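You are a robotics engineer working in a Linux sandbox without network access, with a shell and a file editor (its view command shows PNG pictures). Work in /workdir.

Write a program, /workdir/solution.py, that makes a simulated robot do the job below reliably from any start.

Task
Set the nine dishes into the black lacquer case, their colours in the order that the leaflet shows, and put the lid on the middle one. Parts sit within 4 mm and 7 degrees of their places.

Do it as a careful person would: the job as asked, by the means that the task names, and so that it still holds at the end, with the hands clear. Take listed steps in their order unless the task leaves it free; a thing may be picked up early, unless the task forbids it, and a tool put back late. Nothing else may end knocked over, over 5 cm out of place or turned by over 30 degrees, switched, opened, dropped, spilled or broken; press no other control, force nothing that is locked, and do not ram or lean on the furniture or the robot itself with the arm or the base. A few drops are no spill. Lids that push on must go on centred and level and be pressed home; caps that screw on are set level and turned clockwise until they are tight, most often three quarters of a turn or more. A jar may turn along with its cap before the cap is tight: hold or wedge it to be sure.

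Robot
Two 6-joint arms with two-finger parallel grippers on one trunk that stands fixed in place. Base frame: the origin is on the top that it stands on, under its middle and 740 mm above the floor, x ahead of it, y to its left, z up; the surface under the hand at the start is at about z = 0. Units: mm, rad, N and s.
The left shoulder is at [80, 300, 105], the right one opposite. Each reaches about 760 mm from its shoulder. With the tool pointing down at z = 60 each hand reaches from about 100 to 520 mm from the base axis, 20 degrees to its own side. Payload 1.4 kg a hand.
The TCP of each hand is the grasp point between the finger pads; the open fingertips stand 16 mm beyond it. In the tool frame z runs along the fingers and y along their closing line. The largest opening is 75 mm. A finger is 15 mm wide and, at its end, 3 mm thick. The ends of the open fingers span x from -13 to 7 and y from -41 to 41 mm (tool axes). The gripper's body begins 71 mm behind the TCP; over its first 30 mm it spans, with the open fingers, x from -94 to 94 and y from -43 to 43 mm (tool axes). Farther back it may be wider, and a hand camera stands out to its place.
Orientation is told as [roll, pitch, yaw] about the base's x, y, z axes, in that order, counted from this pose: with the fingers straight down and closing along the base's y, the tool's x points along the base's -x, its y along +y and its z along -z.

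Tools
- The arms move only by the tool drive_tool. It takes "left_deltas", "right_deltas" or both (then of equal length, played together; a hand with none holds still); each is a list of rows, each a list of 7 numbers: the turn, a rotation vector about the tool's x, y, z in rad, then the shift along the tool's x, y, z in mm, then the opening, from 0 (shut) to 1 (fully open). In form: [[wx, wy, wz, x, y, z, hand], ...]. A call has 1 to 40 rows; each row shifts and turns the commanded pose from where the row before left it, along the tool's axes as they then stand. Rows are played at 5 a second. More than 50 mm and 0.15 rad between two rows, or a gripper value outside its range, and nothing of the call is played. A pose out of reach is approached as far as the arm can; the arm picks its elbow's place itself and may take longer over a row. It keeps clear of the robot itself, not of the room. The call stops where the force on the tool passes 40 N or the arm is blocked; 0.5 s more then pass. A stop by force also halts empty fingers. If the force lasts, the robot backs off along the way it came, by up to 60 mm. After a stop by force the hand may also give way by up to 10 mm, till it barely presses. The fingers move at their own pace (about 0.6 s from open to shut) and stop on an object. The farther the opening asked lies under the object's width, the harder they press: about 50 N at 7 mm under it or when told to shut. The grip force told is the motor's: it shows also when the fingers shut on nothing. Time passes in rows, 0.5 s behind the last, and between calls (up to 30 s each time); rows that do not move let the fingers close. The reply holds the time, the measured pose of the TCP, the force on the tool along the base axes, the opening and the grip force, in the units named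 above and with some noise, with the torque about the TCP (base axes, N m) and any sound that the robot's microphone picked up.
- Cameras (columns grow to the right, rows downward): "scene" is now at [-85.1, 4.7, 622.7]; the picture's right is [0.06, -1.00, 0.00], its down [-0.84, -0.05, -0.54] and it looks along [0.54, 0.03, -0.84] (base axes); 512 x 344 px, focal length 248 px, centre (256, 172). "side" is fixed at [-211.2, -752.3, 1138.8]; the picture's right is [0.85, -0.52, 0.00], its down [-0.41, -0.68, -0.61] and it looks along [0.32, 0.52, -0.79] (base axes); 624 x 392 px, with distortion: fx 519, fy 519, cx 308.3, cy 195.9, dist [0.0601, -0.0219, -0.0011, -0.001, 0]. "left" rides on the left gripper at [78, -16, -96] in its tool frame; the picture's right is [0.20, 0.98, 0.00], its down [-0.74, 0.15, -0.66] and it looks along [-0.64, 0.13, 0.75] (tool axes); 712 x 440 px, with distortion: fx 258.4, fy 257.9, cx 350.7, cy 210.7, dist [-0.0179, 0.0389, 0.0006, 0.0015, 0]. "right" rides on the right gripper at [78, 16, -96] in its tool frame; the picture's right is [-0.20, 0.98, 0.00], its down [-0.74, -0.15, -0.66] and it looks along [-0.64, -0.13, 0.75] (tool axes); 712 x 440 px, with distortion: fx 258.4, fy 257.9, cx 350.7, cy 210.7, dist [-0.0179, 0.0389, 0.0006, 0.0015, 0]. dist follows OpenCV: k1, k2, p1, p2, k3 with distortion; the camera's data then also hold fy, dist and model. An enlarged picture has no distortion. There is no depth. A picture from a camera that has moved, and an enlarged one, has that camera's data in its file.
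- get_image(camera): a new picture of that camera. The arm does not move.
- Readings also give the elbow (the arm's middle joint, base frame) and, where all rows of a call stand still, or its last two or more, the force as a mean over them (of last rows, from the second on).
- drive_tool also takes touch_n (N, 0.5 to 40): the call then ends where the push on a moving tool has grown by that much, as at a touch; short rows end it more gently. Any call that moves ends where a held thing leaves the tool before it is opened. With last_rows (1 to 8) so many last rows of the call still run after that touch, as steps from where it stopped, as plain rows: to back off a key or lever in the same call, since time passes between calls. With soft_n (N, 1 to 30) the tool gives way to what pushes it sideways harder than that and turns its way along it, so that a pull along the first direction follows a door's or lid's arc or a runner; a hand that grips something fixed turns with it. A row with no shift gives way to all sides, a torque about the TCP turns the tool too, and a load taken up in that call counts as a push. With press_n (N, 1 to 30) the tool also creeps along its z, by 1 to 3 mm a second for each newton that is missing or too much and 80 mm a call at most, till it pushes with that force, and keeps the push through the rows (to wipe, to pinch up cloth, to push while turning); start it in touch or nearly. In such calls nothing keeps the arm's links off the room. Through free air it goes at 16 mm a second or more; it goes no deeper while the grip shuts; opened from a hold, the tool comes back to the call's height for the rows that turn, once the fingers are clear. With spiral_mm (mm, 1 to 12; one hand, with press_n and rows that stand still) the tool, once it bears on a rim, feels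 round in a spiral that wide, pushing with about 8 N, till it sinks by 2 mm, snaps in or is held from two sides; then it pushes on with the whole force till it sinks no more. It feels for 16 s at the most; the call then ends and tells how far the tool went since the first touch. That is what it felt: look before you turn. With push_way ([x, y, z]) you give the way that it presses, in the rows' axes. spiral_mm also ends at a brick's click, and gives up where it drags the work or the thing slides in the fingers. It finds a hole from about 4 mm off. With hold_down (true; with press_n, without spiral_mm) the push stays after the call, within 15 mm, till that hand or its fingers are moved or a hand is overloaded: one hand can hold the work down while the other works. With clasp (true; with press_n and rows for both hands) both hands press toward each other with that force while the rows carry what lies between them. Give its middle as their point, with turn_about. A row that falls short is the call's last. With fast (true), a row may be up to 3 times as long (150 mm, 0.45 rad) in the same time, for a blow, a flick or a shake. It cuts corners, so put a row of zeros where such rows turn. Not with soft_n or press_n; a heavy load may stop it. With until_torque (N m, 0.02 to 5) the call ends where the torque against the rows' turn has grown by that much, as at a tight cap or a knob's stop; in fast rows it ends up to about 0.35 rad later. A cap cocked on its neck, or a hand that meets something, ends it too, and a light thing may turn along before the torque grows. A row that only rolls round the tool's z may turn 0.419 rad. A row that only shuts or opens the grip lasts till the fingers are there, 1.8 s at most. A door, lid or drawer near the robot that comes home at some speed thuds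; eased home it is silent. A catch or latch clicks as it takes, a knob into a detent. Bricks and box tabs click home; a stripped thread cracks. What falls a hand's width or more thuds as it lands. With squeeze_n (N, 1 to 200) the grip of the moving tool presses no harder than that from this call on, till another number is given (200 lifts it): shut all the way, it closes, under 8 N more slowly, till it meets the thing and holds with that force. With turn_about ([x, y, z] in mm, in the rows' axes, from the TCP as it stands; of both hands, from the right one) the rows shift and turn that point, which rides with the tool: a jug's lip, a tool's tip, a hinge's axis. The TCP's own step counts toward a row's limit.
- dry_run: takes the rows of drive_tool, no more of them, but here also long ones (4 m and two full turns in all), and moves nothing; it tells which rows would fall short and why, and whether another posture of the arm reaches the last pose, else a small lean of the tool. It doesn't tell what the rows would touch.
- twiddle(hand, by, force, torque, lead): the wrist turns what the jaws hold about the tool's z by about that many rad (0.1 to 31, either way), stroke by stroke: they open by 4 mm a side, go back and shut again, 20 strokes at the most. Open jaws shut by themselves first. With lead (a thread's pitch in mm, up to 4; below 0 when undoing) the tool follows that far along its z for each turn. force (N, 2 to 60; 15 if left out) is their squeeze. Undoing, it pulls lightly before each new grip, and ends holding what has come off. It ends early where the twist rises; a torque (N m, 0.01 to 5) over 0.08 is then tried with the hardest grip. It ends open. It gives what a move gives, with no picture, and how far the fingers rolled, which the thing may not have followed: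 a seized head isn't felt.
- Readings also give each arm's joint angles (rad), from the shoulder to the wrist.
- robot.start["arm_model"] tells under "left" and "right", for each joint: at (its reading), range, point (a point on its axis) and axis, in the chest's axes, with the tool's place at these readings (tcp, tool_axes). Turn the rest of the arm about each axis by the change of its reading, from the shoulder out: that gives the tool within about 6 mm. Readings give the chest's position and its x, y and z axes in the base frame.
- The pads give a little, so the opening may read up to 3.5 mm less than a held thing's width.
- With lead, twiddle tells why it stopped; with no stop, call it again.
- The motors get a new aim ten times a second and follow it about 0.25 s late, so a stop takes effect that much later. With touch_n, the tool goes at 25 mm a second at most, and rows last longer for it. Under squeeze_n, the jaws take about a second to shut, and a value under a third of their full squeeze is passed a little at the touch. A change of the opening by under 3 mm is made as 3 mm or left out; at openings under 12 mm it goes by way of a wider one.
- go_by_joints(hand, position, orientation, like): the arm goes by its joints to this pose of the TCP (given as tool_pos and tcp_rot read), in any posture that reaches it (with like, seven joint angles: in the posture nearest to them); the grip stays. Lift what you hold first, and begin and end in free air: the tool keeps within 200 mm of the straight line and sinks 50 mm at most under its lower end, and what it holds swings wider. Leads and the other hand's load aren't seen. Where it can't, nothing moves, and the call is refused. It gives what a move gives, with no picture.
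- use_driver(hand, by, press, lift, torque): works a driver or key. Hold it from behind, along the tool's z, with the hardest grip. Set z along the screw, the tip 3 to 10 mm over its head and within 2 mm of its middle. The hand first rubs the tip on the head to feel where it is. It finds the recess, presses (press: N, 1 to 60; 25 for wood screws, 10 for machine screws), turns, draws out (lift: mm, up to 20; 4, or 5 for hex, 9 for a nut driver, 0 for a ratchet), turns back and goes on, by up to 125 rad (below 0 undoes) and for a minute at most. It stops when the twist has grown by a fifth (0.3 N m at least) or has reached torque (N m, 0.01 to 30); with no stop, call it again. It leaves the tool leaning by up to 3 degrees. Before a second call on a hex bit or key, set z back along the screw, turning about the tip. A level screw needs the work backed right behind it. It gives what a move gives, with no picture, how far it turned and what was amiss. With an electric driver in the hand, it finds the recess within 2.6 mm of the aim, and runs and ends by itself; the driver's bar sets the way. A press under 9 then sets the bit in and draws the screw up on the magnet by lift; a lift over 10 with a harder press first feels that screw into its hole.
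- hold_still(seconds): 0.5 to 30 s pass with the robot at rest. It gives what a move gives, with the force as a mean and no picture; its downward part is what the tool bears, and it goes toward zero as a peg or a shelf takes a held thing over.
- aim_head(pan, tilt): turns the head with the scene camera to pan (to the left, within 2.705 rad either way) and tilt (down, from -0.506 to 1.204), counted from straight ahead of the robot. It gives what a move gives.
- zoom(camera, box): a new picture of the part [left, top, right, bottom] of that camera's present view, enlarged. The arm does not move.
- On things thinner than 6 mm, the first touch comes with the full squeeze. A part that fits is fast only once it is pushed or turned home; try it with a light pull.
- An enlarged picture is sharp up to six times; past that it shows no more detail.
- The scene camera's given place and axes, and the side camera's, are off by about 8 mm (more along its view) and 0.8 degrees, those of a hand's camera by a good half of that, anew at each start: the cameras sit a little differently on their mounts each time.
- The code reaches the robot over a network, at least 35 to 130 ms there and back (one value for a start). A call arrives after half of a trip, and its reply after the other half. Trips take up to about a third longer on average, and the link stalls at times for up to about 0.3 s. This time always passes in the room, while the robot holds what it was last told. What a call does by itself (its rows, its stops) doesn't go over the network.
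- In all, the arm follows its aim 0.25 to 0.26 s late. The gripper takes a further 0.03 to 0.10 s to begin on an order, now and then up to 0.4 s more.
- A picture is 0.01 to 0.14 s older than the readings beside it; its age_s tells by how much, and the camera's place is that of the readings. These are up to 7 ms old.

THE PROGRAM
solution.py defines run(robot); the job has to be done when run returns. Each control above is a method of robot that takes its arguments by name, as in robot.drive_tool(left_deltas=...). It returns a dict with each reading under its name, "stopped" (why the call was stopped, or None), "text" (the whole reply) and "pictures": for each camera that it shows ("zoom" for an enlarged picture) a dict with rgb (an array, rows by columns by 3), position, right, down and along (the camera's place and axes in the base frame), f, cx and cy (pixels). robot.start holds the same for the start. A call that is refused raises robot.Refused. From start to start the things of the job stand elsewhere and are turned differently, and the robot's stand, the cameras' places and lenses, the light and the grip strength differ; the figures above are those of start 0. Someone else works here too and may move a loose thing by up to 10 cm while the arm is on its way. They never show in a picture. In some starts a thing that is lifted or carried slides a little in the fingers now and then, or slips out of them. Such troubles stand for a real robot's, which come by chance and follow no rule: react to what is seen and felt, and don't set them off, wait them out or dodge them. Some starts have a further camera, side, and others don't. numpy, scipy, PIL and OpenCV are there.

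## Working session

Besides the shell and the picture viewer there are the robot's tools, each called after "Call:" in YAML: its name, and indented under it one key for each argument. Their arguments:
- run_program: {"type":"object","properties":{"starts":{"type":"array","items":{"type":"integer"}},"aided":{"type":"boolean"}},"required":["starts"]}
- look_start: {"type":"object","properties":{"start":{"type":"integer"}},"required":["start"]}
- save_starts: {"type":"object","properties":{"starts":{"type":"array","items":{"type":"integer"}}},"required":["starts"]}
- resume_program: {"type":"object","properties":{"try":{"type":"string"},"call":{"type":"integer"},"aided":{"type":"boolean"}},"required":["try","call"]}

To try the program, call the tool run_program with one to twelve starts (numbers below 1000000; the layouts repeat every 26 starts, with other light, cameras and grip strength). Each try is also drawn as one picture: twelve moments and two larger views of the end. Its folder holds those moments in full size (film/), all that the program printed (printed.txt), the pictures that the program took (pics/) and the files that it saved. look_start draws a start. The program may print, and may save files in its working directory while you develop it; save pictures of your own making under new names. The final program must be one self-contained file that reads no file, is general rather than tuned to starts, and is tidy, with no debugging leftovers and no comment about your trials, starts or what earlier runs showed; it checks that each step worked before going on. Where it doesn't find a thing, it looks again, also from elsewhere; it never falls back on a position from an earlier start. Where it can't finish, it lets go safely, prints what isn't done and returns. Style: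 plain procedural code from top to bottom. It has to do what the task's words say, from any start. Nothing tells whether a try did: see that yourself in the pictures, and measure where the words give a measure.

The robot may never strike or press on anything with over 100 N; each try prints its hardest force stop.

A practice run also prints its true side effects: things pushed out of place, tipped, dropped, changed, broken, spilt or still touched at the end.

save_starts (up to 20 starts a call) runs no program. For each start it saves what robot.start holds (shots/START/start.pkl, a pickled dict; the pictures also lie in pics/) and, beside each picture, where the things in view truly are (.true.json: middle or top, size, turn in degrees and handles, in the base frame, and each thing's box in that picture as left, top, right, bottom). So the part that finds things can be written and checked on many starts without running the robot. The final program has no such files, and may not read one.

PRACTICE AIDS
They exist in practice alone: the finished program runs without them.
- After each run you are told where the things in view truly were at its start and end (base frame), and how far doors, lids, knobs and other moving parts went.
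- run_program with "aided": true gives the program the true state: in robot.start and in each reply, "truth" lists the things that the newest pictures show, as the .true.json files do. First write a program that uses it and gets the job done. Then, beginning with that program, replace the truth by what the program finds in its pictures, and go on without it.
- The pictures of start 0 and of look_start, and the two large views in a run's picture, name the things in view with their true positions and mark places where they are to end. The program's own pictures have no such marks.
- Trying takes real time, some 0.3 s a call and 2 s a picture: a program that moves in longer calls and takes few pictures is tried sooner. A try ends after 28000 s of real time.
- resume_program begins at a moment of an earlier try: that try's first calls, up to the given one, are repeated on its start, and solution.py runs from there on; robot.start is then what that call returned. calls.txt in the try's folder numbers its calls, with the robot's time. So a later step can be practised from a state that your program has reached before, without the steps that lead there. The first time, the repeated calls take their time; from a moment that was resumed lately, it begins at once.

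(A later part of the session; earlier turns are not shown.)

```bash
cd /workdir; cat src/c_vision.py src/d_kin.py
```

```text
# ---------------------------------------------------------------- fitting shapes to pictures

def view_of(picture, pose=None):
    """A picture made ready for fitting; pose is where its camera is believed to be."""
    if pose is None:
        axes = np.c_[picture["right"], picture["down"], picture["along"]]
        pose = frame(picture["position"], Rotation.from_matrix(axes).as_matrix())
    rgb = picture["rgb"].astype(np.float32)
    gain = np.clip(170 / np.percentile(rgb[::4, ::4, 0], 90), 0.8, 1.8)
    return {"pose": pose, "tone": 16 * np.sqrt(gain * rgb + 2), "rgb": rgb,
            "focal": np.array([picture["f"], picture.get("fy", picture["f"])]),
            "centre": np.array([picture["cx"], picture["cy"]]) - 0.5,
            "dist": picture.get("dist", np.zeros(5)), "blocks": []}


def project(view, points):
    """The pixels of points of the base frame; those behind the camera land far outside."""
    local = carry(inverse(view["pose"]), points)
    x, y = np.moveaxis(np.clip(local[..., :2] / np.maximum(local[..., 2:], 1), -3, 3), -1, 0)
    k1, k2, p1, p2, k3 = view["dist"]
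    r = x * x + y * y
    grow = 1 + r * (k1 + r * (k2 + r * k3))
    flat = np.stack([x * grow + 2 * p1 * x * y + p2 * (r + 2 * x * x),
                     y * grow + 2 * p2 * x * y + p1 * (r + 2 * y * y)], -1)
    return view["centre"] + view["focal"] * flat


def point_under(view, pixel, height):
    """Where the ray of a pixel meets the level plane at that height."""
    ray = view["pose"][:3, :3] @ np.r_[(np.asarray(pixel) - view["centre"]) / view["focal"], 1]
    return view["pose"][:3, 3] + ray * (height - view["pose"][2, 3]) / ray[2]


def in_picture(view, pixels, border=2):
    rows, columns = view["rgb"].shape[:2]
    return np.all((pixels > border) & (pixels < [columns - 1 - border, rows - 1 - border]), -1)


def sample(image, pixels):
    grid = pixels.reshape(len(pixels), -1, 2).astype(np.float32)
    found = cv2.remap(image, grid, None, cv2.INTER_LINEAR, borderMode=cv2.BORDER_REPLICATE)
    return found.reshape(pixels.shape[:-1] + image.shape[2:])


def hidden(eye, points, blocks):
    """Which points lie behind or within one of the convex blocks, each given by its planes."""
    covered = np.zeros(len(points), bool)
    for planes in blocks:
        at_eye = planes[:, :3] @ eye + planes[:, 3]
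        rate = (points - eye) @ planes[:, :3].T
        crossing = -at_eye / np.where(np.abs(rate) < 1e-9, 1e-9, rate)
        enters = np.where(rate < 0, crossing, 0).max(1)
        leaves = np.where(rate >= 0, crossing, 1).min(1)
        covered |= enters < leaves
    return covered


def visible_edges(view, shape, pose):
    """The pieces of a shape's edges that the camera can see."""
    edges, eye = shape["edges"], view["pose"][:3, 3]
    blocks = view["blocks"] + blocks_at(shape, pose)
    seen = np.ones(len(edges["a"]), bool)
    for end in "ab":
        points = carry(pose, edges[end])
        seen &= in_picture(view, project(view, points)) & ~hidden(eye, points, blocks)
    towards = unit(carry(inverse(pose), eye) - edges["a"])
    seen &= (towards * edges["face"]).sum(1) > 0.2
    seen &= np.abs((towards * unit(edges["b"] - edges["a"])).sum(1)) < 0.95
    return {key: value[seen] for key, value in edges.items()}


K = dict(sharp=7, flank=0.5, floor=0.15, rough=0.6, s1=32, s2=16, s3=12)
RIM_TONE = np.array([139.0, 82.0, 64.0])


def likeness(tone):
    """How much a tone looks like red lacquer that faces up, from 0 to 1."""
    r, g, b = np.moveaxis(tone - RIM_TONE, -1, 0)
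    light = (r + g + b) / 3
    return np.exp(-0.5 * ((light / np.where(light < 0, K["s1"] * 0.6, K["s1"])) ** 2
                          + ((r - g + 0.6 * np.maximum(light, 0)) / K["s2"]) ** 2 + ((g - b) / K["s3"]) ** 2))


def edge_profiles(view, edges, pose, reach, spacing):
    """How well the picture answers each piece of edge at offsets across it, up to reach pixels."""
    middle = (edges["a"] + edges["b"]) / 2
    a, b, m, aside = (project(view, carry(pose, points))
                      for points in (edges["a"], edges["b"], middle, middle + edges["across"]))
    normal = unit(b - a)[:, ::-1] * [1, -1]
    scale = ((aside - m) * normal).sum(1)
    normal *= np.where(scale < 0, -1, 1)[:, None]
    half = np.abs(scale) * edges["width"] / 2
    half = np.where(half > 0, np.maximum(half, 1.0), 0)
    count = int((reach + half.max() + 4) / spacing)
    offsets = np.arange(-count, count + 1) * spacing
    line = m[:, None] + (b - a)[:, None] * np.linspace(-0.5, 0.5, 9)[:, None]
    tone = sample(view["tone"], line[:, None] + (normal[:, None] * offsets[:, None])[:, :, None]).mean(2)
    slope = gaussian_filter1d(tone, 0.7 / spacing, axis=1, order=1) / spacing
    steep = np.linalg.norm(slope, axis=2)
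    sharp = steep / (steep + K["sharp"])
    like = likeness(tone)

    def shifted(values, by):
        index = np.clip(np.arange(len(offsets)) + np.round(by / spacing)[:, None], 0, len(offsets) - 1)
        return np.take_along_axis(values, index.astype(int), 1)

    core = np.maximum(half - 1.3, 0)
    within = sum(shifted(like, core * share) for share in (-1, -0.5, 0, 0.5, 1)) / 5
    rough = sum(shifted(sharp, np.maximum(half - 2.2, 0) * share) for share in (-1, 0, 1)) / 3
    outer, inner = (shifted(sharp, side * half) * (1 - K["flank"] * shifted(like, side * (half + 1.8))) for side in (-1, 1))
    band = (K["floor"] + (1 - K["floor"]) * within) * (outer + inner + 2 * np.sqrt(outer * inner)) / 4
    band *= np.where(half[:, None] > 2.2, 1 - K["rough"] * rough, 0.9) * 1.5
    rise = slope.sum(2) / (np.sqrt(3) * steep + 1e-6) * edges["light"][:, None]
    step = sharp * np.where(edges["light"][:, None] == 0, 1, np.clip(0.5 + rise, 0.15, 1))
    answer = np.where(half[:, None] > 0, band, step)
    answer *= in_picture(view, m[:, None] + normal[:, None] * offsets[:, None], 0)
    centre = carry(pose, middle)
    motion = np.concatenate([np.broadcast_to(np.eye(3), (len(m), 3, 3)), np.cross(np.eye(3), middle[:, None])], 1)
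    moved = project(view, centre[:, None] + 1e-3 * motion @ pose[:3, :3].T)
    jacobian = ((moved - m[:, None]) * normal[:, None]).sum(2) / 1e-3
    return {"offsets": offsets, "answer": answer, "steep": steep, "half": half, "jacobian": jacobian}


def search_step(view, shape, pose, prior, spread, share):
    """The best step from pose that many starts find; they are drawn from a share of the spread."""
    edges = visible_edges(view, shape, pose)
    if len(edges["a"]) < 6:
        return np.zeros(6)
    probe = edge_profiles(view, edges, pose, 1, 1.0)["jacobian"] * spread
    reach = float(np.clip(2.5 * share * np.median(np.linalg.norm(probe, axis=1)), 4, 60))
    spacing = 0.5 if reach < 14 else 1.0
    found = edge_profiles(view, edges, pose, reach, spacing)
    offsets, jacobian = found["offsets"], found["jacobian"] * spread
    answer = (found["answer"] ** 2 * edges["weight"][:, None]).astype(np.float32)
    home = step_between(pose, prior) / spread
    pieces = np.arange(len(answer))

    def look_up(table, steps):
        index = np.round((steps @ jacobian.T - offsets[0]) / spacing).astype(int)
        return table[pieces, np.clip(index, 0, len(offsets) - 1)]

    def worth(table, steps):
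        return look_up(table, steps).sum(1) - 0.06 * ((steps - home) ** 2).sum(1)

    steps = np.random.default_rng(0).normal(size=(4000, 6)) * share
    steps[0] = 0
    widths = [width for width in (6.0, 3.5, 2.0, 1.2) if width < reach / 2.5]
    kept = np.zeros((0, 6))
    for width in widths:
        span = int(2.5 * width / spacing)
        near = np.lib.stride_tricks.sliding_window_view(np.pad(answer, ((0, 0), (span, span))), 2 * span + 1, 1)
        near = near * np.exp(-0.5 * (np.arange(-span, span + 1) * spacing / width) ** 2).astype(np.float32)
        pull, target = near.max(2), offsets + (near.argmax(2) - span) * spacing
        kept = np.r_[kept, steps[np.argsort(-worth(pull, steps))[:40]]]
        for _ in range(3):
            weight = look_up(pull, kept) / width ** 2
            normal = (weight[:, None] * jacobian.T) @ jacobian + 0.12 * np.eye(6)
            right = (weight * look_up(target, kept)) @ jacobian + 0.12 * home
            kept = np.linalg.solve(normal, right[..., None])[..., 0]
    return kept[np.argmax(worth(pull, kept))] * spread


def edge_misses(view, edges, pose, window):
    """For each edge near its expected place: the jacobian, how far off it lies and how clear it is."""
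    found = edge_profiles(view, edges, pose, window + 1, 0.25)
    offsets, steep, half = found["offsets"], found["steep"], found["half"]
    peak = (steep >= np.roll(steep, 1, 1)) & (steep > np.roll(steep, -1, 1))
    fit = np.where(np.abs(offsets) <= window, found["answer"], 0).max(1)
    pieces = np.arange(len(half))
    misses, weights = [], []
    for side in (-1, 1):
        away = offsets - side * half[:, None]
        merit = np.sqrt(steep) * peak * np.exp(-0.5 * (away / window) ** 2) * (np.abs(away) < 1.5 * window)
        best = np.clip(merit.argmax(1), 1, len(offsets) - 2)
        before, top, after = (steep[pieces, best + shift] for shift in (-1, 0, 1))
        misses.append(away[pieces, best] + 0.25 * np.clip((before - after) / (2 * (before + after) - 4 * top - 1e-6), -1, 1))
        weights.append((merit.max(1) > 0) * (top / (top + 6)) ** 2 * np.clip(fit / 0.35, 0, 1) * edges["weight"]
                       * np.where(half > 0, 1, 0.5))
    return np.tile(found["jacobian"], (2, 1)), np.concatenate(misses), np.concatenate(weights), fit


def spread_of(shift, lean, yaw=None, rise=None):
    """How far a pose may be off along and about its own axes."""
    return np.array([shift, shift, rise or shift, lean, lean, yaw or lean], float)


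def locate(view, shape, prior, spread):
    """Fit a shape to a picture, from a prior pose that may be off by about the spread.

    Gives the pose, the share of the edges in view that the picture bears out, and the pose's covariance.
    """
    pose = prior
    for share in (1.0, 0.4, 0.15):
        pose = nudged(pose, search_step(view, shape, pose, prior, spread, share))
    for window in (1.8, 1.3, 1.0):
        edges = visible_edges(view, shape, pose)
        if len(edges["a"]) < 6:
            return prior, 0.0, np.diag(spread ** 2)
        jacobian, misses, weights, fit = edge_misses(view, edges, pose, window)
        step, home = np.zeros(6), step_between(pose, prior)
        for _ in range(6):
            weight = weights / (1 + ((misses - jacobian @ step) / (0.4 * window)) ** 2) / EDGE_NOISE ** 2
            normal = (jacobian.T * weight) @ jacobian + np.diag(spread ** -2.0)
            step = np.linalg.solve(normal, jacobian.T @ (weight * misses) + home / spread ** 2)
        pose = nudged(pose, step)
    quality = (np.clip(fit / 0.5, 0, 1) * edges["weight"]).sum() / (edges["weight"].sum() + 2)
    return pose, quality, np.linalg.inv(normal)


# ---------------------------------------------------------------- the arms' geometry

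JOINTS = [0, 1, 3, 4, 5, 6]
DOWN = np.diag([-1.0, 1.0, -1.0])


def chain_of(start, side):
    """An arm's joints as lines of the base frame, and its tool's pose, at one set of readings."""
    model = start["arm_model"][side]
    chest = np.array(start["chest position"], float)
    axes = unit(np.array(model["axis"], float)[JOINTS])
    points = np.array(model["point"], float)[JOINTS] + chest
    twists = np.zeros((6, 4, 4))
    twists[:, :3, :3] = np.cross(np.eye(3), axes[:, None])
    twists[:, :3, 3] = np.cross(points, axes)
    tool_axes = Rotation.from_matrix(np.array(model["tool_axes"]).T).as_matrix()
    return {"at": np.array(model["at"])[JOINTS], "range": np.array(model["range"])[JOINTS], "axes": axes,
            "points": points, "twists": twists, "tool": frame(np.array(model["tcp"]) + chest, tool_axes)}


def links_at(chain, joints):
    """How far each link has moved at these joint angles, which may come as a stack."""
    moved, links = np.eye(4), []
    for twist, angle in zip(chain["twists"], np.moveaxis(joints - chain["at"], -1, 0)[..., None, None]):
        moved = moved @ (np.eye(4) + np.sin(angle) * twist + (1 - np.cos(angle)) * (twist @ twist))
        links.append(moved)
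    return np.stack(links, -3)


def tool_at(chain, joints):
    return links_at(chain, joints)[..., -1, :, :] @ chain["tool"]


def jacobian_at(chain, joints):
    """The tool's pose, and its shift and turn in the base frame for a turn of each joint."""
    links = links_at(chain, joints)
    tool = links[..., -1, :, :] @ chain["tool"]
    axes = (links[..., :3, :3] @ chain["axes"][..., None])[..., 0]
    points = (links[..., :3, :3] @ chain["points"][..., None])[..., 0] + links[..., :3, 3]
    columns = np.concatenate([np.cross(axes, tool[..., None, :3, 3] - points), axes], -1)
    return tool, np.swapaxes(columns, -1, -2)


def joints_for(chain, poses):
    """The joint angles that put the tool at each pose; not numbers where it is out of reach."""
    wrist = poses[..., :3, 3] - 44 * poses[..., :3, 0] - 166 * poses[..., :3, 2] - chain["points"][0]
    bearing = np.arctan2(wrist[..., 1], wrist[..., 0])
    yaw = np.arctan2(-poses[..., 0, 1], poses[..., 1, 1])
    joints = np.zeros(bearing.shape + (6,)) + [0, 0.7, 1.4, 1.0, np.pi / 2, 0]
    joints[..., 0] = bearing * np.sign(chain["axes"][0, 2])
    joints[..., 5] = wrapped(yaw - bearing) * np.sign(chain["axes"][5, 2])
    lever = np.array([1, 1, 1, 200, 200, 200])
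    for _ in range(16):
        tool, jacobian = jacobian_at(chain, joints)
        twist = np.cross(tool[..., :3, :3], poses[..., :3, :3], axis=-2).sum(-1) / 2
        miss = np.concatenate([poses[..., :3, 3] - tool[..., :3, 3], twist], -1) * lever
        if np.abs(miss).max() < 0.01:
            break
        rows = np.swapaxes(jacobian, -1, -2) * lever
        step = np.linalg.solve(rows @ np.swapaxes(rows, -1, -2) + 20 * np.eye(6), rows @ miss[..., None])[..., 0]
        joints += step / np.maximum(1, np.abs(step).max(-1, keepdims=True) / 0.4)
    return np.where(np.abs(miss).max(-1, keepdims=True) < 0.1, joints, np.nan)


def leeway(chain, joints):
    """How far the joints stay from the ends of their ranges."""
    room = np.minimum(joints - chain["range"][:, 0], chain["range"][:, 1] - joints).min(-1)
    return np.nan_to_num(room, nan=-1.0)


def pointing_down(place, yaw, tilt=0.0):
    """A tool pose with the fingers down; a tilt leans the hand towards its camera."""
    return frame(place, turn([0, 0, yaw]) @ DOWN @ turn([0, -tilt, 0]))


def read_pose(reply, side):
    return frame(reply[side + "_tool_pos"], Rotation.from_euler("xyz", reply[side + "_tcp_rot"]).as_matrix() @ DOWN)
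```

```bash
cd /workdir; cat src/e_motion.py src/g_handling.py
```

```text
# ---------------------------------------------------------------- moving the arms

FRICTION = np.array([0.005, 0.017, 0.009, 0.010, 0.011, 0.007])
INNER_RADIUS = 200.0


def arm_of(robot, side):
    """All that is kept about an arm. Its errors are six joint offsets and a shift of its foot."""
    chain, pose = chain_of(robot.start, side), read_pose(robot.start, side)
    joints = joints_for(chain, pose)
    return {"robot": robot, "side": side, "chain": chain, "joints": joints, "aim": joints, "sent": pose,
            "lead": np.array([-FRICTION, FRICTION]), "hand": 1.0, "opening": robot.start[side + "_opening"],
            "errors": np.zeros(9), "doubt": np.diag(np.r_[0.02, 0.02, 0.02, 0.04, 0.04, 0.05, 7, 7, 2] ** 2),
            "mount": inverse(pose) @ view_of(robot.start["pictures"][side])["pose"], "held": None, "grip": None}


def tool_of(arm, joints=None, errors=None):
    """Where the tool truly is at these readings, as far as the arm's errors are known."""
    errors = arm["errors"] if errors is None else errors
    return frame(errors[6:]) @ tool_at(arm["chain"], (arm["joints"] if joints is None else joints) + errors[:6])


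def readings_for(arm, poses):
    return joints_for(arm["chain"], frame(-arm["errors"][6:]) @ poses) - arm["errors"][:6]


def learn_errors(arm, seen, known):
    """Refine the arm's errors from a thing that its camera has seen at another pose than is known."""
    in_tool = inverse(tool_of(arm)) @ seen
    effect = np.array([step_between(seen, tool_of(arm, errors=arm["errors"] + change) @ in_tool)
                       for change in 1e-4 * np.eye(9)]).T / 1e-4
    miss = step_between(seen, known)
    spread = effect @ arm["doubt"] @ effect.T + np.diag(np.r_[2.5, 2.5, 2.5, 0.02, 0.02, 0.015] ** 2)
    if miss @ np.linalg.solve(spread, miss) < 30:
        gain = arm["doubt"] @ effect.T @ np.linalg.inv(spread)
        arm["errors"] = arm["errors"] + gain @ miss
        arm["doubt"] = arm["doubt"] - gain @ effect @ arm["doubt"]
    return tool_of(arm) @ in_tool


def take_readings(arm, reply):
    arm["joints"] = joints_for(arm["chain"], read_pose(reply, arm["side"]))
    arm["opening"] = reply[arm["side"] + "_opening"]


def send(arm, aims, **options):
    """Drive through these joint aims; tells whether all of them were played."""
    rows = []
    for pose in tool_at(arm["chain"], np.array(aims)):
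        step = step_between(arm["sent"], pose)
        rows.append([*step[3:].tolist(), *step[:3].tolist(), arm["hand"]])
        arm["sent"] = pose
    arm["aim"] = aims[-1]
    for first in range(0, len(rows), 40):
        reply = arm["robot"].drive_tool(**{arm["side"] + "_deltas": rows[first:first + 40]}, **options)
        take_readings(arm, reply)
        if reply["stopped"]:
            arm["aim"], arm["sent"] = arm["joints"], read_pose(reply, arm["side"])
            return False
    return True


def follow(arm, path, free=True):
    """Take the joints along a path. Each is aimed ahead by the lead that its friction asks for."""
    aims, aim, last, way = [], arm["aim"], arm["joints"], np.zeros(6, int)
    moved = np.zeros(6, bool)
    for joints in path:
        moving = np.abs(joints - last) > 0.0015
        way = np.where(moving, joints > last, way)
        last = np.where(moving, joints, last)
        moved |= moving
        aim = np.where(moved, joints + arm["lead"][way, np.arange(6)], aim)
        aims.append(np.clip(aim, *arm["chain"]["range"].T))
    played = send(arm, aims)
    if played and free:
        arm["lead"][way, np.arange(6)] += 0.4 * moved * np.clip(path[-1] - arm["joints"], -0.008, 0.008)
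    return played


def eased(length, pace):
    """The shares of a way at which its rows end, with a soft start and stop."""
    count = int(1.5 * length / pace) + 2
    share = np.arange(1, count + 1) / count
    return share * share * (3 - 2 * share)


def glide(arm, goal, pace=8.0, free=True):
    """Move the tool along a straight line, by at most pace mm a row."""
    start = tool_of(arm)
    step = step_between(start, goal)
    shares = eased(max(np.linalg.norm(step[:3]), 200 * np.linalg.norm(step[3:])), pace)
    path = readings_for(arm, np.array([nudged(start, step * share) for share in shares]))
    return leeway(arm["chain"], path).min() > -0.02 and follow(arm, path, free)


def way_across(arm, start, goal, shares):
    """Tool poses from start to goal: straight, but round the arm's foot and within the wrist's range."""
    foot = arm["chain"]["points"][0, :2]
    ends = np.array([start[:2, 3], goal[:2, 3]]) - foot
    bearings, radii = np.arctan2(ends[:, 1], ends[:, 0]), np.linalg.norm(ends, axis=1)
    yaws = bearings + wrapped(np.array([yaw_of(pose[:3, :3] @ DOWN) for pose in (start, goal)]) - bearings)
    first, last = (turn([0, 0, -yaw]) @ pose[:3, :3] for yaw, pose in zip(yaws, (start, goal)))
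    lean = turn_of(last @ first.T)
    poses = []
    for share in shares:
        bearing, radius, roll, height = (a + (b - a) * share for a, b in
                                         (bearings, radii, yaws - bearings, (start[2, 3], goal[2, 3])))
        sweep = bearings[1] - bearings[0] + 1e-9
        chord = radii.prod() * np.sin(sweep) / (radii[0] * np.sin(sweep * share) + radii[1] * np.sin(sweep * (1 - share)))
        radius = max(min(radius, chord), min(radius, INNER_RADIUS + 60)) if abs(sweep) < 3 else radius
        place = np.r_[foot + radius * np.array([np.cos(bearing), np.sin(bearing)]), height]
        poses.append(frame(place, turn([0, 0, bearing + roll]) @ turn(lean * share) @ first))
    return np.array(poses)


def swing(arm, goal):
    """Move the raised tool across to another raised pose."""
    start = tool_of(arm)
    rough = np.r_[[start], way_across(arm, start, goal, np.arange(1, 13) / 12)]
    steps = np.array([step_between(a, b) for a, b in zip(rough, rough[1:])])
    length = 12 * max(np.linalg.norm(steps[:, :3], axis=1).max(), 300 * np.linalg.norm(steps[:, 3:], axis=1).max())
    path = readings_for(arm, way_across(arm, start, goal, eased(length, 24.0 if arm["held"] else 34.0)))
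    return leeway(arm["chain"], path).min() > -0.05 and follow(arm, path)


def set_fingers(arm, opening, squeeze=None):
    arm["hand"] = float(np.clip(opening / 75, 0, 1))
    send(arm, [arm["aim"]] * 5, **({"squeeze_n": squeeze} if squeeze else {}))


def raised(pose, by):
    return frame([0, 0, by]) @ pose


# ---------------------------------------------------------------- looking with a hand's camera

def calibrate_camera(arm):
    """Find how the hand's camera truly sits from where the fingers show in its picture."""
    picture = arm["robot"].get_image(camera=arm["side"])["pictures"][arm["side"]]
    pose, quality, _ = locate(view_of(picture, arm["mount"]), fingers_shape(arm["opening"]), np.eye(4), 4.5, 0.007)
    if quality > 0.7:
        arm["mount"] = inverse(pose) @ arm["mount"]
    return quality > 0.7


def hand_view(arm):
    picture = arm["robot"].get_image(camera=arm["side"])["pictures"][arm["side"]]
    tool = tool_of(arm)
    view = view_of(picture, tool @ arm["mount"])
    view["blocks"] = [planes_of(carry(tool, solid)) for solid in fingers_shape(arm["opening"])["solids"]]
    return view


def behind(view, shape, pose):
    """The view with one more thing that may hide others."""
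    return view | {"blocks": view["blocks"] + blocks_at(shape, pose)}


def sight(view, shape, prior, spreads):
    """A thing's pose in a view, sought ever wider round the prior; None where it does not show."""
    for shift, lean in spreads:
        pose, quality, _ = locate(view, shape, prior, shift, lean)
        if quality > 0.62:
            return pose
    return None


def filled_case(world):
    """The case with all that sits in it, as one shape."""
    return joined([(SHAPES["case"], np.eye(4))] + [(SHAPES[part["kind"]], part["seat"])
                                                   for part in world["parts"] if part["seat"] is not None])


# ---------------------------------------------------------------- taking and placing

WIDTHS = {"ring": 58.0, "bowl": 3.0, "lid": 17.0}
OPENINGS = {"ring": 75.0, "bowl": 20.0, "lid": 45.0}
STAGES = {"ring": [(43, 1.3), (19, 1.1), (6, 0.8)], "bowl": [(43, 1.2), (28, 1.5)], "lid": [(11, 0.9)]}
CARRY_HEIGHT = 68.0


def grip_on(kind, yaw, tilt):
    """The tool's pose in a part's frame."""
    depth = {"ring": 17.0, "bowl": 38.5, "lid": 14.0}[kind]
    tool = pointing_down([0, 0, 0], yaw, tilt)
    ahead = unit(tool[:3, 0] * [1, 1, 0])
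    tips = ahead * (3.5 - 10 * np.tan(tilt)) * (kind != "bowl") + UP * (depth + 6 * np.sin(tilt))
    if kind == "bowl":
        tips[1] += G["bowl"] - G["bwall"] / 2
    return frame(tips - 16 * tool[:3, 2]) @ tool


def place_of(index):
    """Where a part belongs, in the case's frame: the ring from the near side round to the right, then the middle."""
    if index < 8:
        return upright([0, 0, G["floor"]], index * EIGHTH) @ frame([0, -G["ring"], 0])
    return frame([0, 0, G["floor"] + (G["bowl_high"] - G["plug"]) * (index == 9)])


def corner_miss(kind, pose, goal):
    """How far a part's corners stand sideways from where they should."""
    hull = SHAPES[kind]["hull"]
    return np.linalg.norm((carry(pose, hull) - carry(goal, hull))[:, :2], axis=1).max()


def look_at_held(arm, view):
    """Measure how the part lies in the fingers; tells whether it is still there."""
    tool = tool_of(arm)
    pose = sight(view, SHAPES[arm["held"]["kind"]], tool @ inverse(arm["grip"]), [(1.5, 0.03), (5, 0.12)])
    if pose is not None:
        arm["grip"] = inverse(pose) @ tool
    return pose is not None


def take(world, arm, part, grip):
    """Grip a part and lift it; tells whether the hand holds it."""
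    kind = part["kind"]
    lift = CARRY_HEIGHT - part["pose"][2, 3]
    arm["hand"] = OPENINGS[kind] / 75
    if not swing(arm, raised(part["pose"] @ grip, lift - 10)):
        return False
    seen = sight(hand_view(arm), SHAPES[kind], part["pose"], [(8, 0.06), (16, 0.12)])
    if seen is None:
        return False
    pose = learn_errors(arm, seen, part["pose"])
    for above, limit in (({"ring": 29, "bowl": 19, "lid": 28}[kind], 3.0), (0, 2.0)):
        for _ in range(3):
            glide(arm, pose @ frame([0, 0, above]) @ grip)
            pose = sight(hand_view(arm), SHAPES[kind], pose, [(3, 0.03), (8, 0.1)])
            if pose is None:
                glide(arm, raised(tool_of(arm), lift - 10 - above))
                return False
            if np.linalg.norm(step_between(pose @ frame([0, 0, above]) @ grip, tool_of(arm))[:3]) < limit:
                break
    set_fingers(arm, 0, 45)
    arm["held"], arm["grip"] = part, inverse(pose) @ tool_of(arm)
    glide(arm, raised(tool_of(arm), lift), 12.0)
    return look_at_held(arm, hand_view(arm))


def look_into_case(world, arm, case, spreads):
    """The case's pose as the hand's camera sees it past the held part."""
    view = hand_view(arm)
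    if not look_at_held(arm, view):
        return None
    view = behind(view, SHAPES[arm["held"]["kind"]], tool_of(arm) @ inverse(arm["grip"]))
    return sight(view, filled_case(world), case, spreads)


def seat(world, arm, place):
    """Lower the held part into its place in the case, lining it up on the way."""
    part, kind = arm["held"], arm["held"]["kind"]
    above = max(CARRY_HEIGHT - place[2, 3], 25)
    if not swing(arm, raised(world["case"] @ place, above) @ arm["grip"]):
        return False
    case = look_into_case(world, arm, world["case"], [(6, 0.03), (14, 0.07)])
    if case is None:
        return False
    case = learn_errors(arm, case, world["case"])
    for above, limit in STAGES[kind] + [(-3, 9)]:
        for _ in range(5):
            glide(arm, case @ raised(place, above) @ arm["grip"], 5.0, above > 0)
            case = look_into_case(world, arm, case, [(1.5, 0.012), (5, 0.03)])
            if case is None:
                return False
            now = inverse(case) @ tool_of(arm) @ inverse(arm["grip"])
            note("stage", part["name"], above, step_between(place, now), corner_miss(kind, now, place))
            if corner_miss(kind, now, place) < limit:
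                break
    set_fingers(arm, WIDTHS[kind] + 12)
    arm["held"] = None
    glide(arm, raised(tool_of(arm), 45))
    view = hand_view(arm)
    pose = sight(view, SHAPES[kind], case @ now, [(2, 0.03)])
    case = sight(behind(view, SHAPES[kind], case @ now), filled_case(world), case, [(2, 0.015)])
    if pose is not None and case is not None:
        now = inverse(case) @ pose
        note("left", part["name"], 0, step_between(place, now), corner_miss(kind, now, place))
    part["seat"] = now
    return True
```

```bash
cd /workdir; cat devlog.py exp5.py dev.py build.sh lay.py show.py mont.py
```

```text
import pickle,time
LOG=[];NOTES=[]
def note(*a):
    NOTES.append(a)
    if a[0] in('stage','left'): print(a[0],a[1][:6],a[2],np.round(a[3][:3],1),np.degrees(a[3][3:]).round(1),round(a[4],1))
    else: print(*a)
_locate=locate
def locate(view,shape,prior,shift,lean,yaw=None,rise=None):
    r=_locate(view,shape,prior,shift,lean,yaw,rise)
    LOG.append(dict(pic=view.get('pic'),pose=view['pose'],blocks=view['blocks'],shape=next((k for k,s in SHAPES.items() if s is shape),shape),prior=prior,args=(shift,lean,yaw,rise),r=r,note=len(NOTES)))
    return r
_view_of=view_of
def view_of(picture,pose=None):
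    return _view_of(picture,pose)|{'pic':picture}
MOVES=[]
_follow=follow
def follow(arm,path,free=True):
    q0=arm['joints'];r=_follow(arm,path,free)
    MOVES.append(dict(side=arm['side'],q0=q0,path=path,q=arm['joints'],aim=arm['aim'],free=free,ok=r,held=bool(arm['held']),lead=arm['lead'].copy(),note=len(NOTES),opening=arm['opening']))
    if not r: print('STOPPED',arm['side'],tool_of(arm)[:3,3].round())
    return r
def dump(**kw): pickle.dump(dict(log=LOG,notes=NOTES,moves=MOVES,**kw),open('log.pkl','wb'))
NAMES=['carrot dish','cucumber dish','egg yolk dish','beef dish','egg white dish','pepper dish','mushroom dish','radish dish','wheat wrap dish','inlaid lid']
def tp(t): return upright([*t['centre'][:2],t['centre'][2]-t['size'][2]/2],np.radians(t['yaw']))
def park(arm):
    sg=1 if arm['side']=='left' else -1
    swing(arm,pointing_down([60+330*np.cos(1.3),sg*(300+330*np.sin(1.3)),130],sg*1.3,.3))
def run(robot):
    t={x['name']:x for x in robot.start['truth']}
    arms=[arm_of(robot,s) for s in('left','right')]
    world=dict(case=tp(t['lacquer case']),parts=[dict(name=n,kind='ring' if i<8 else 'bowl' if i==8 else 'lid',seat=None) for i,n in enumerate(NAMES)])
    try:
        for a in arms: calibrate_camera(a);park(a)
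        for i,part in enumerate(world['parts']):
            t.update({x['name']:x for x in robot.get_image(camera='scene')['truth']})
            if part['name'] not in t: print('unseen');continue
            part['pose']=tp(t[part['name']]);k=part['kind'];opts=[]
            for a in arms:
              for wall in range(8 if i==8 else 1):
                for yaw in (np.arange(8)*EIGHTH if i==9 else (0,np.pi)):
                  for tilt in (0,.15,.3,.45):
                    for sym in range(8 if i>7 else 1):
                        g=upright([0,0,0],wall*EIGHTH)@grip_on(k,yaw,tilt);pl=place_of(i)@upright([0,0,0],sym*EIGHTH)
                        opts.append((a,g,pl,tilt,np.array([part['pose']@g,raised(part['pose']@g,60),world['case']@pl@g,raised(world['case']@pl@g,64 if i<9 else 25)])))
            best=None
            for a in arms:
                o=[x for x in opts if x[0] is a];m=leeway(a['chain'],readings_for(a,np.array([x[4] for x in o]))).min(1)
                for x,mm in zip(o,m):
                    c=min(mm,.25)-.3*x[3]+.01*mm
                    if mm>.03 and (best is None or c>best[0]): best=(c,x,mm)
            if best is None: print(part['name'],'no plan');continue
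            a,g,pl,tilt,_=best[1];print(part['name'],a['side'],tilt,round(best[2],2))
            if take(world,a,part,g):
                print(' opening',a['opening'],'grip off',step_between(g,a['grip'])[:3].round(1),np.degrees(step_between(g,a['grip'])[3:]).round(1))
                if not seat(world,a,pl): print('SEAT FAILED');break
            else:
                print('TAKE FAILED',a['opening'])
                if a['held']: break
            park(a)
        p=robot.get_image(camera='scene')['pictures']['scene'];v=view_of(p);u=project(v,world['case'][:3,3])
        robot.zoom(camera='scene',box=[u[0]-66,u[1]-48,u[0]+66,u[1]+40])
        for a in arms: print(a['errors'].round(3),a['lead'].round(3).tolist())
    finally: dump(truth=t)
import glob,pickle,time,sys
for f in ('a_head','b_shapes','c_vision','d_kin','e_motion','g_handling'): exec(compile(open(f'/workdir/src/{f}.py').read(),f,'exec'))
from mont import mont
def drawfit(view,shape,pose,im=None,k=2,col=(0,255,255)):
    if im is None: im=cv2.resize(np.uint8(255*(view['rgb']/255)**.75),None,fx=k,fy=k,interpolation=cv2.INTER_CUBIC)
    e=visible_edges(view,shape,pose)
    for a,b,c,w in zip(e['a'],e['b'],e['across'],e['width']):
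        for s in ((-.5,.5) if w else (0,)):
            u=(project(view,carry(pose,np.array([a,a+(b-a)*.6])+s*w*c))+.5)*k-.5
            cv2.polylines(im,[np.int32(u*16)],False,col,1,cv2.LINE_AA,4)
    return im
def crop(view,shape,pose,im,k=2,size=400):
    u=(project(view,carry(pose,shape['hull']))+.5)*k;c=(u.max(0)+u.min(0))/2;r=(u.max(0)-u.min(0)).max()*.62
    return cv2.warpAffine(im,np.array([[size/2/r,0,size/2-c[0]*size/2/r],[0,size/2/r,size/2-c[1]*size/2/r]]),(size,size),flags=cv2.INTER_CUBIC)
def kind_of(n): return 'case' if 'case' in n else 'lid' if 'lid' in n else 'bowl' if 'wrap' in n else None if ('board' in n or 'leaf' in n or 'grill' in n) else 'ring'
def true_pose(t): return upright([*t['centre'][:2],t['centre'][2]-t['size'][2]/2],np.radians(t['yaw']))
#!/bin/bash
cat "$@" > solution.py
import json,glob,pickle,numpy as np
def truth(s):
    T={}
    for f in glob.glob(f'/workdir/shots/{s}/pics/*.true.json'):
        for t in json.load(open(f))['things']:
            n=t['name']
            if 'board' in n: n+=' L' if t['centre'][1]>0 else ' R'
            T[n]=t
    return T
from dev import *
def entries(run):
    L=pickle.load(open(f'runs/{run}/log.pkl','rb'));P=[]
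    for l in L['log']:
        if not P or P[-1]['pic'] is not l['pic']: P.append(dict(pic=l['pic'],fits=[],note=l['note']))
        P[-1]['fits'].append(l)
    return L,P
def draw(p,k=2,rows=None):
    im=None;last={}
    for l in p['fits']: last[l['shape'] if isinstance(l['shape'],str) else 'x']=l
    for l,c in zip(last.values(),((0,255,255),(0,255,0),(255,255,0),(255,0,255))):
        v=view_of(l['pic'],l['pose']);v['blocks']=l['blocks'];sh=SHAPES[l['shape']] if isinstance(l['shape'],str) else l['shape']
        im=drawfit(v,sh,l['r'][0],im,k,c)
    cv2.putText(im,' '.join(f"{l['r'][1]:.2f}" for l in p['fits']),(5,20),0,.7,(255,255,255),2)
    return im[:rows] if rows else im
if __name__=='__main__':
    L,P=entries(sys.argv[1])
    if len(sys.argv)<3:
        for i,p in enumerate(P): print(i,[(l['shape'] if isinstance(l['shape'],str) else 'x',round(float(l['r'][1]),2)) for l in p['fits']],L['notes'][p['note']][:3] if p['note']<len(L['notes']) and isinstance(p['fits'][-1]['shape'],dict) else '')
    else: mont([draw(P[int(i)],2,600 if 'dist' in P[int(i)]['pic'] else None) for i in sys.argv[2:]],'m1.png',2,980)
import sys
from PIL import Image
def mont(files,out,cols=2,w=None):
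    ims=[Image.open(f).convert('RGB') if isinstance(f,str) else Image.fromarray(f) for f in files]
    if w: ims=[i.resize((w,int(i.height*w/i.width)),Image.LANCZOS) for i in ims]
    W=max(i.width for i in ims);H=max(i.height for i in ims)
    M=Image.new('RGB',(W*cols,H*((len(ims)+cols-1)//cols)))
    for k,i in enumerate(ims): M.paste(i,((k%cols)*W,(k//cols)*H))
    M.save(out)
if __name__=='__main__':
    mont(sys.argv[4:],sys.argv[1],int(sys.argv[2]),int(sys.argv[3]) or None)
```

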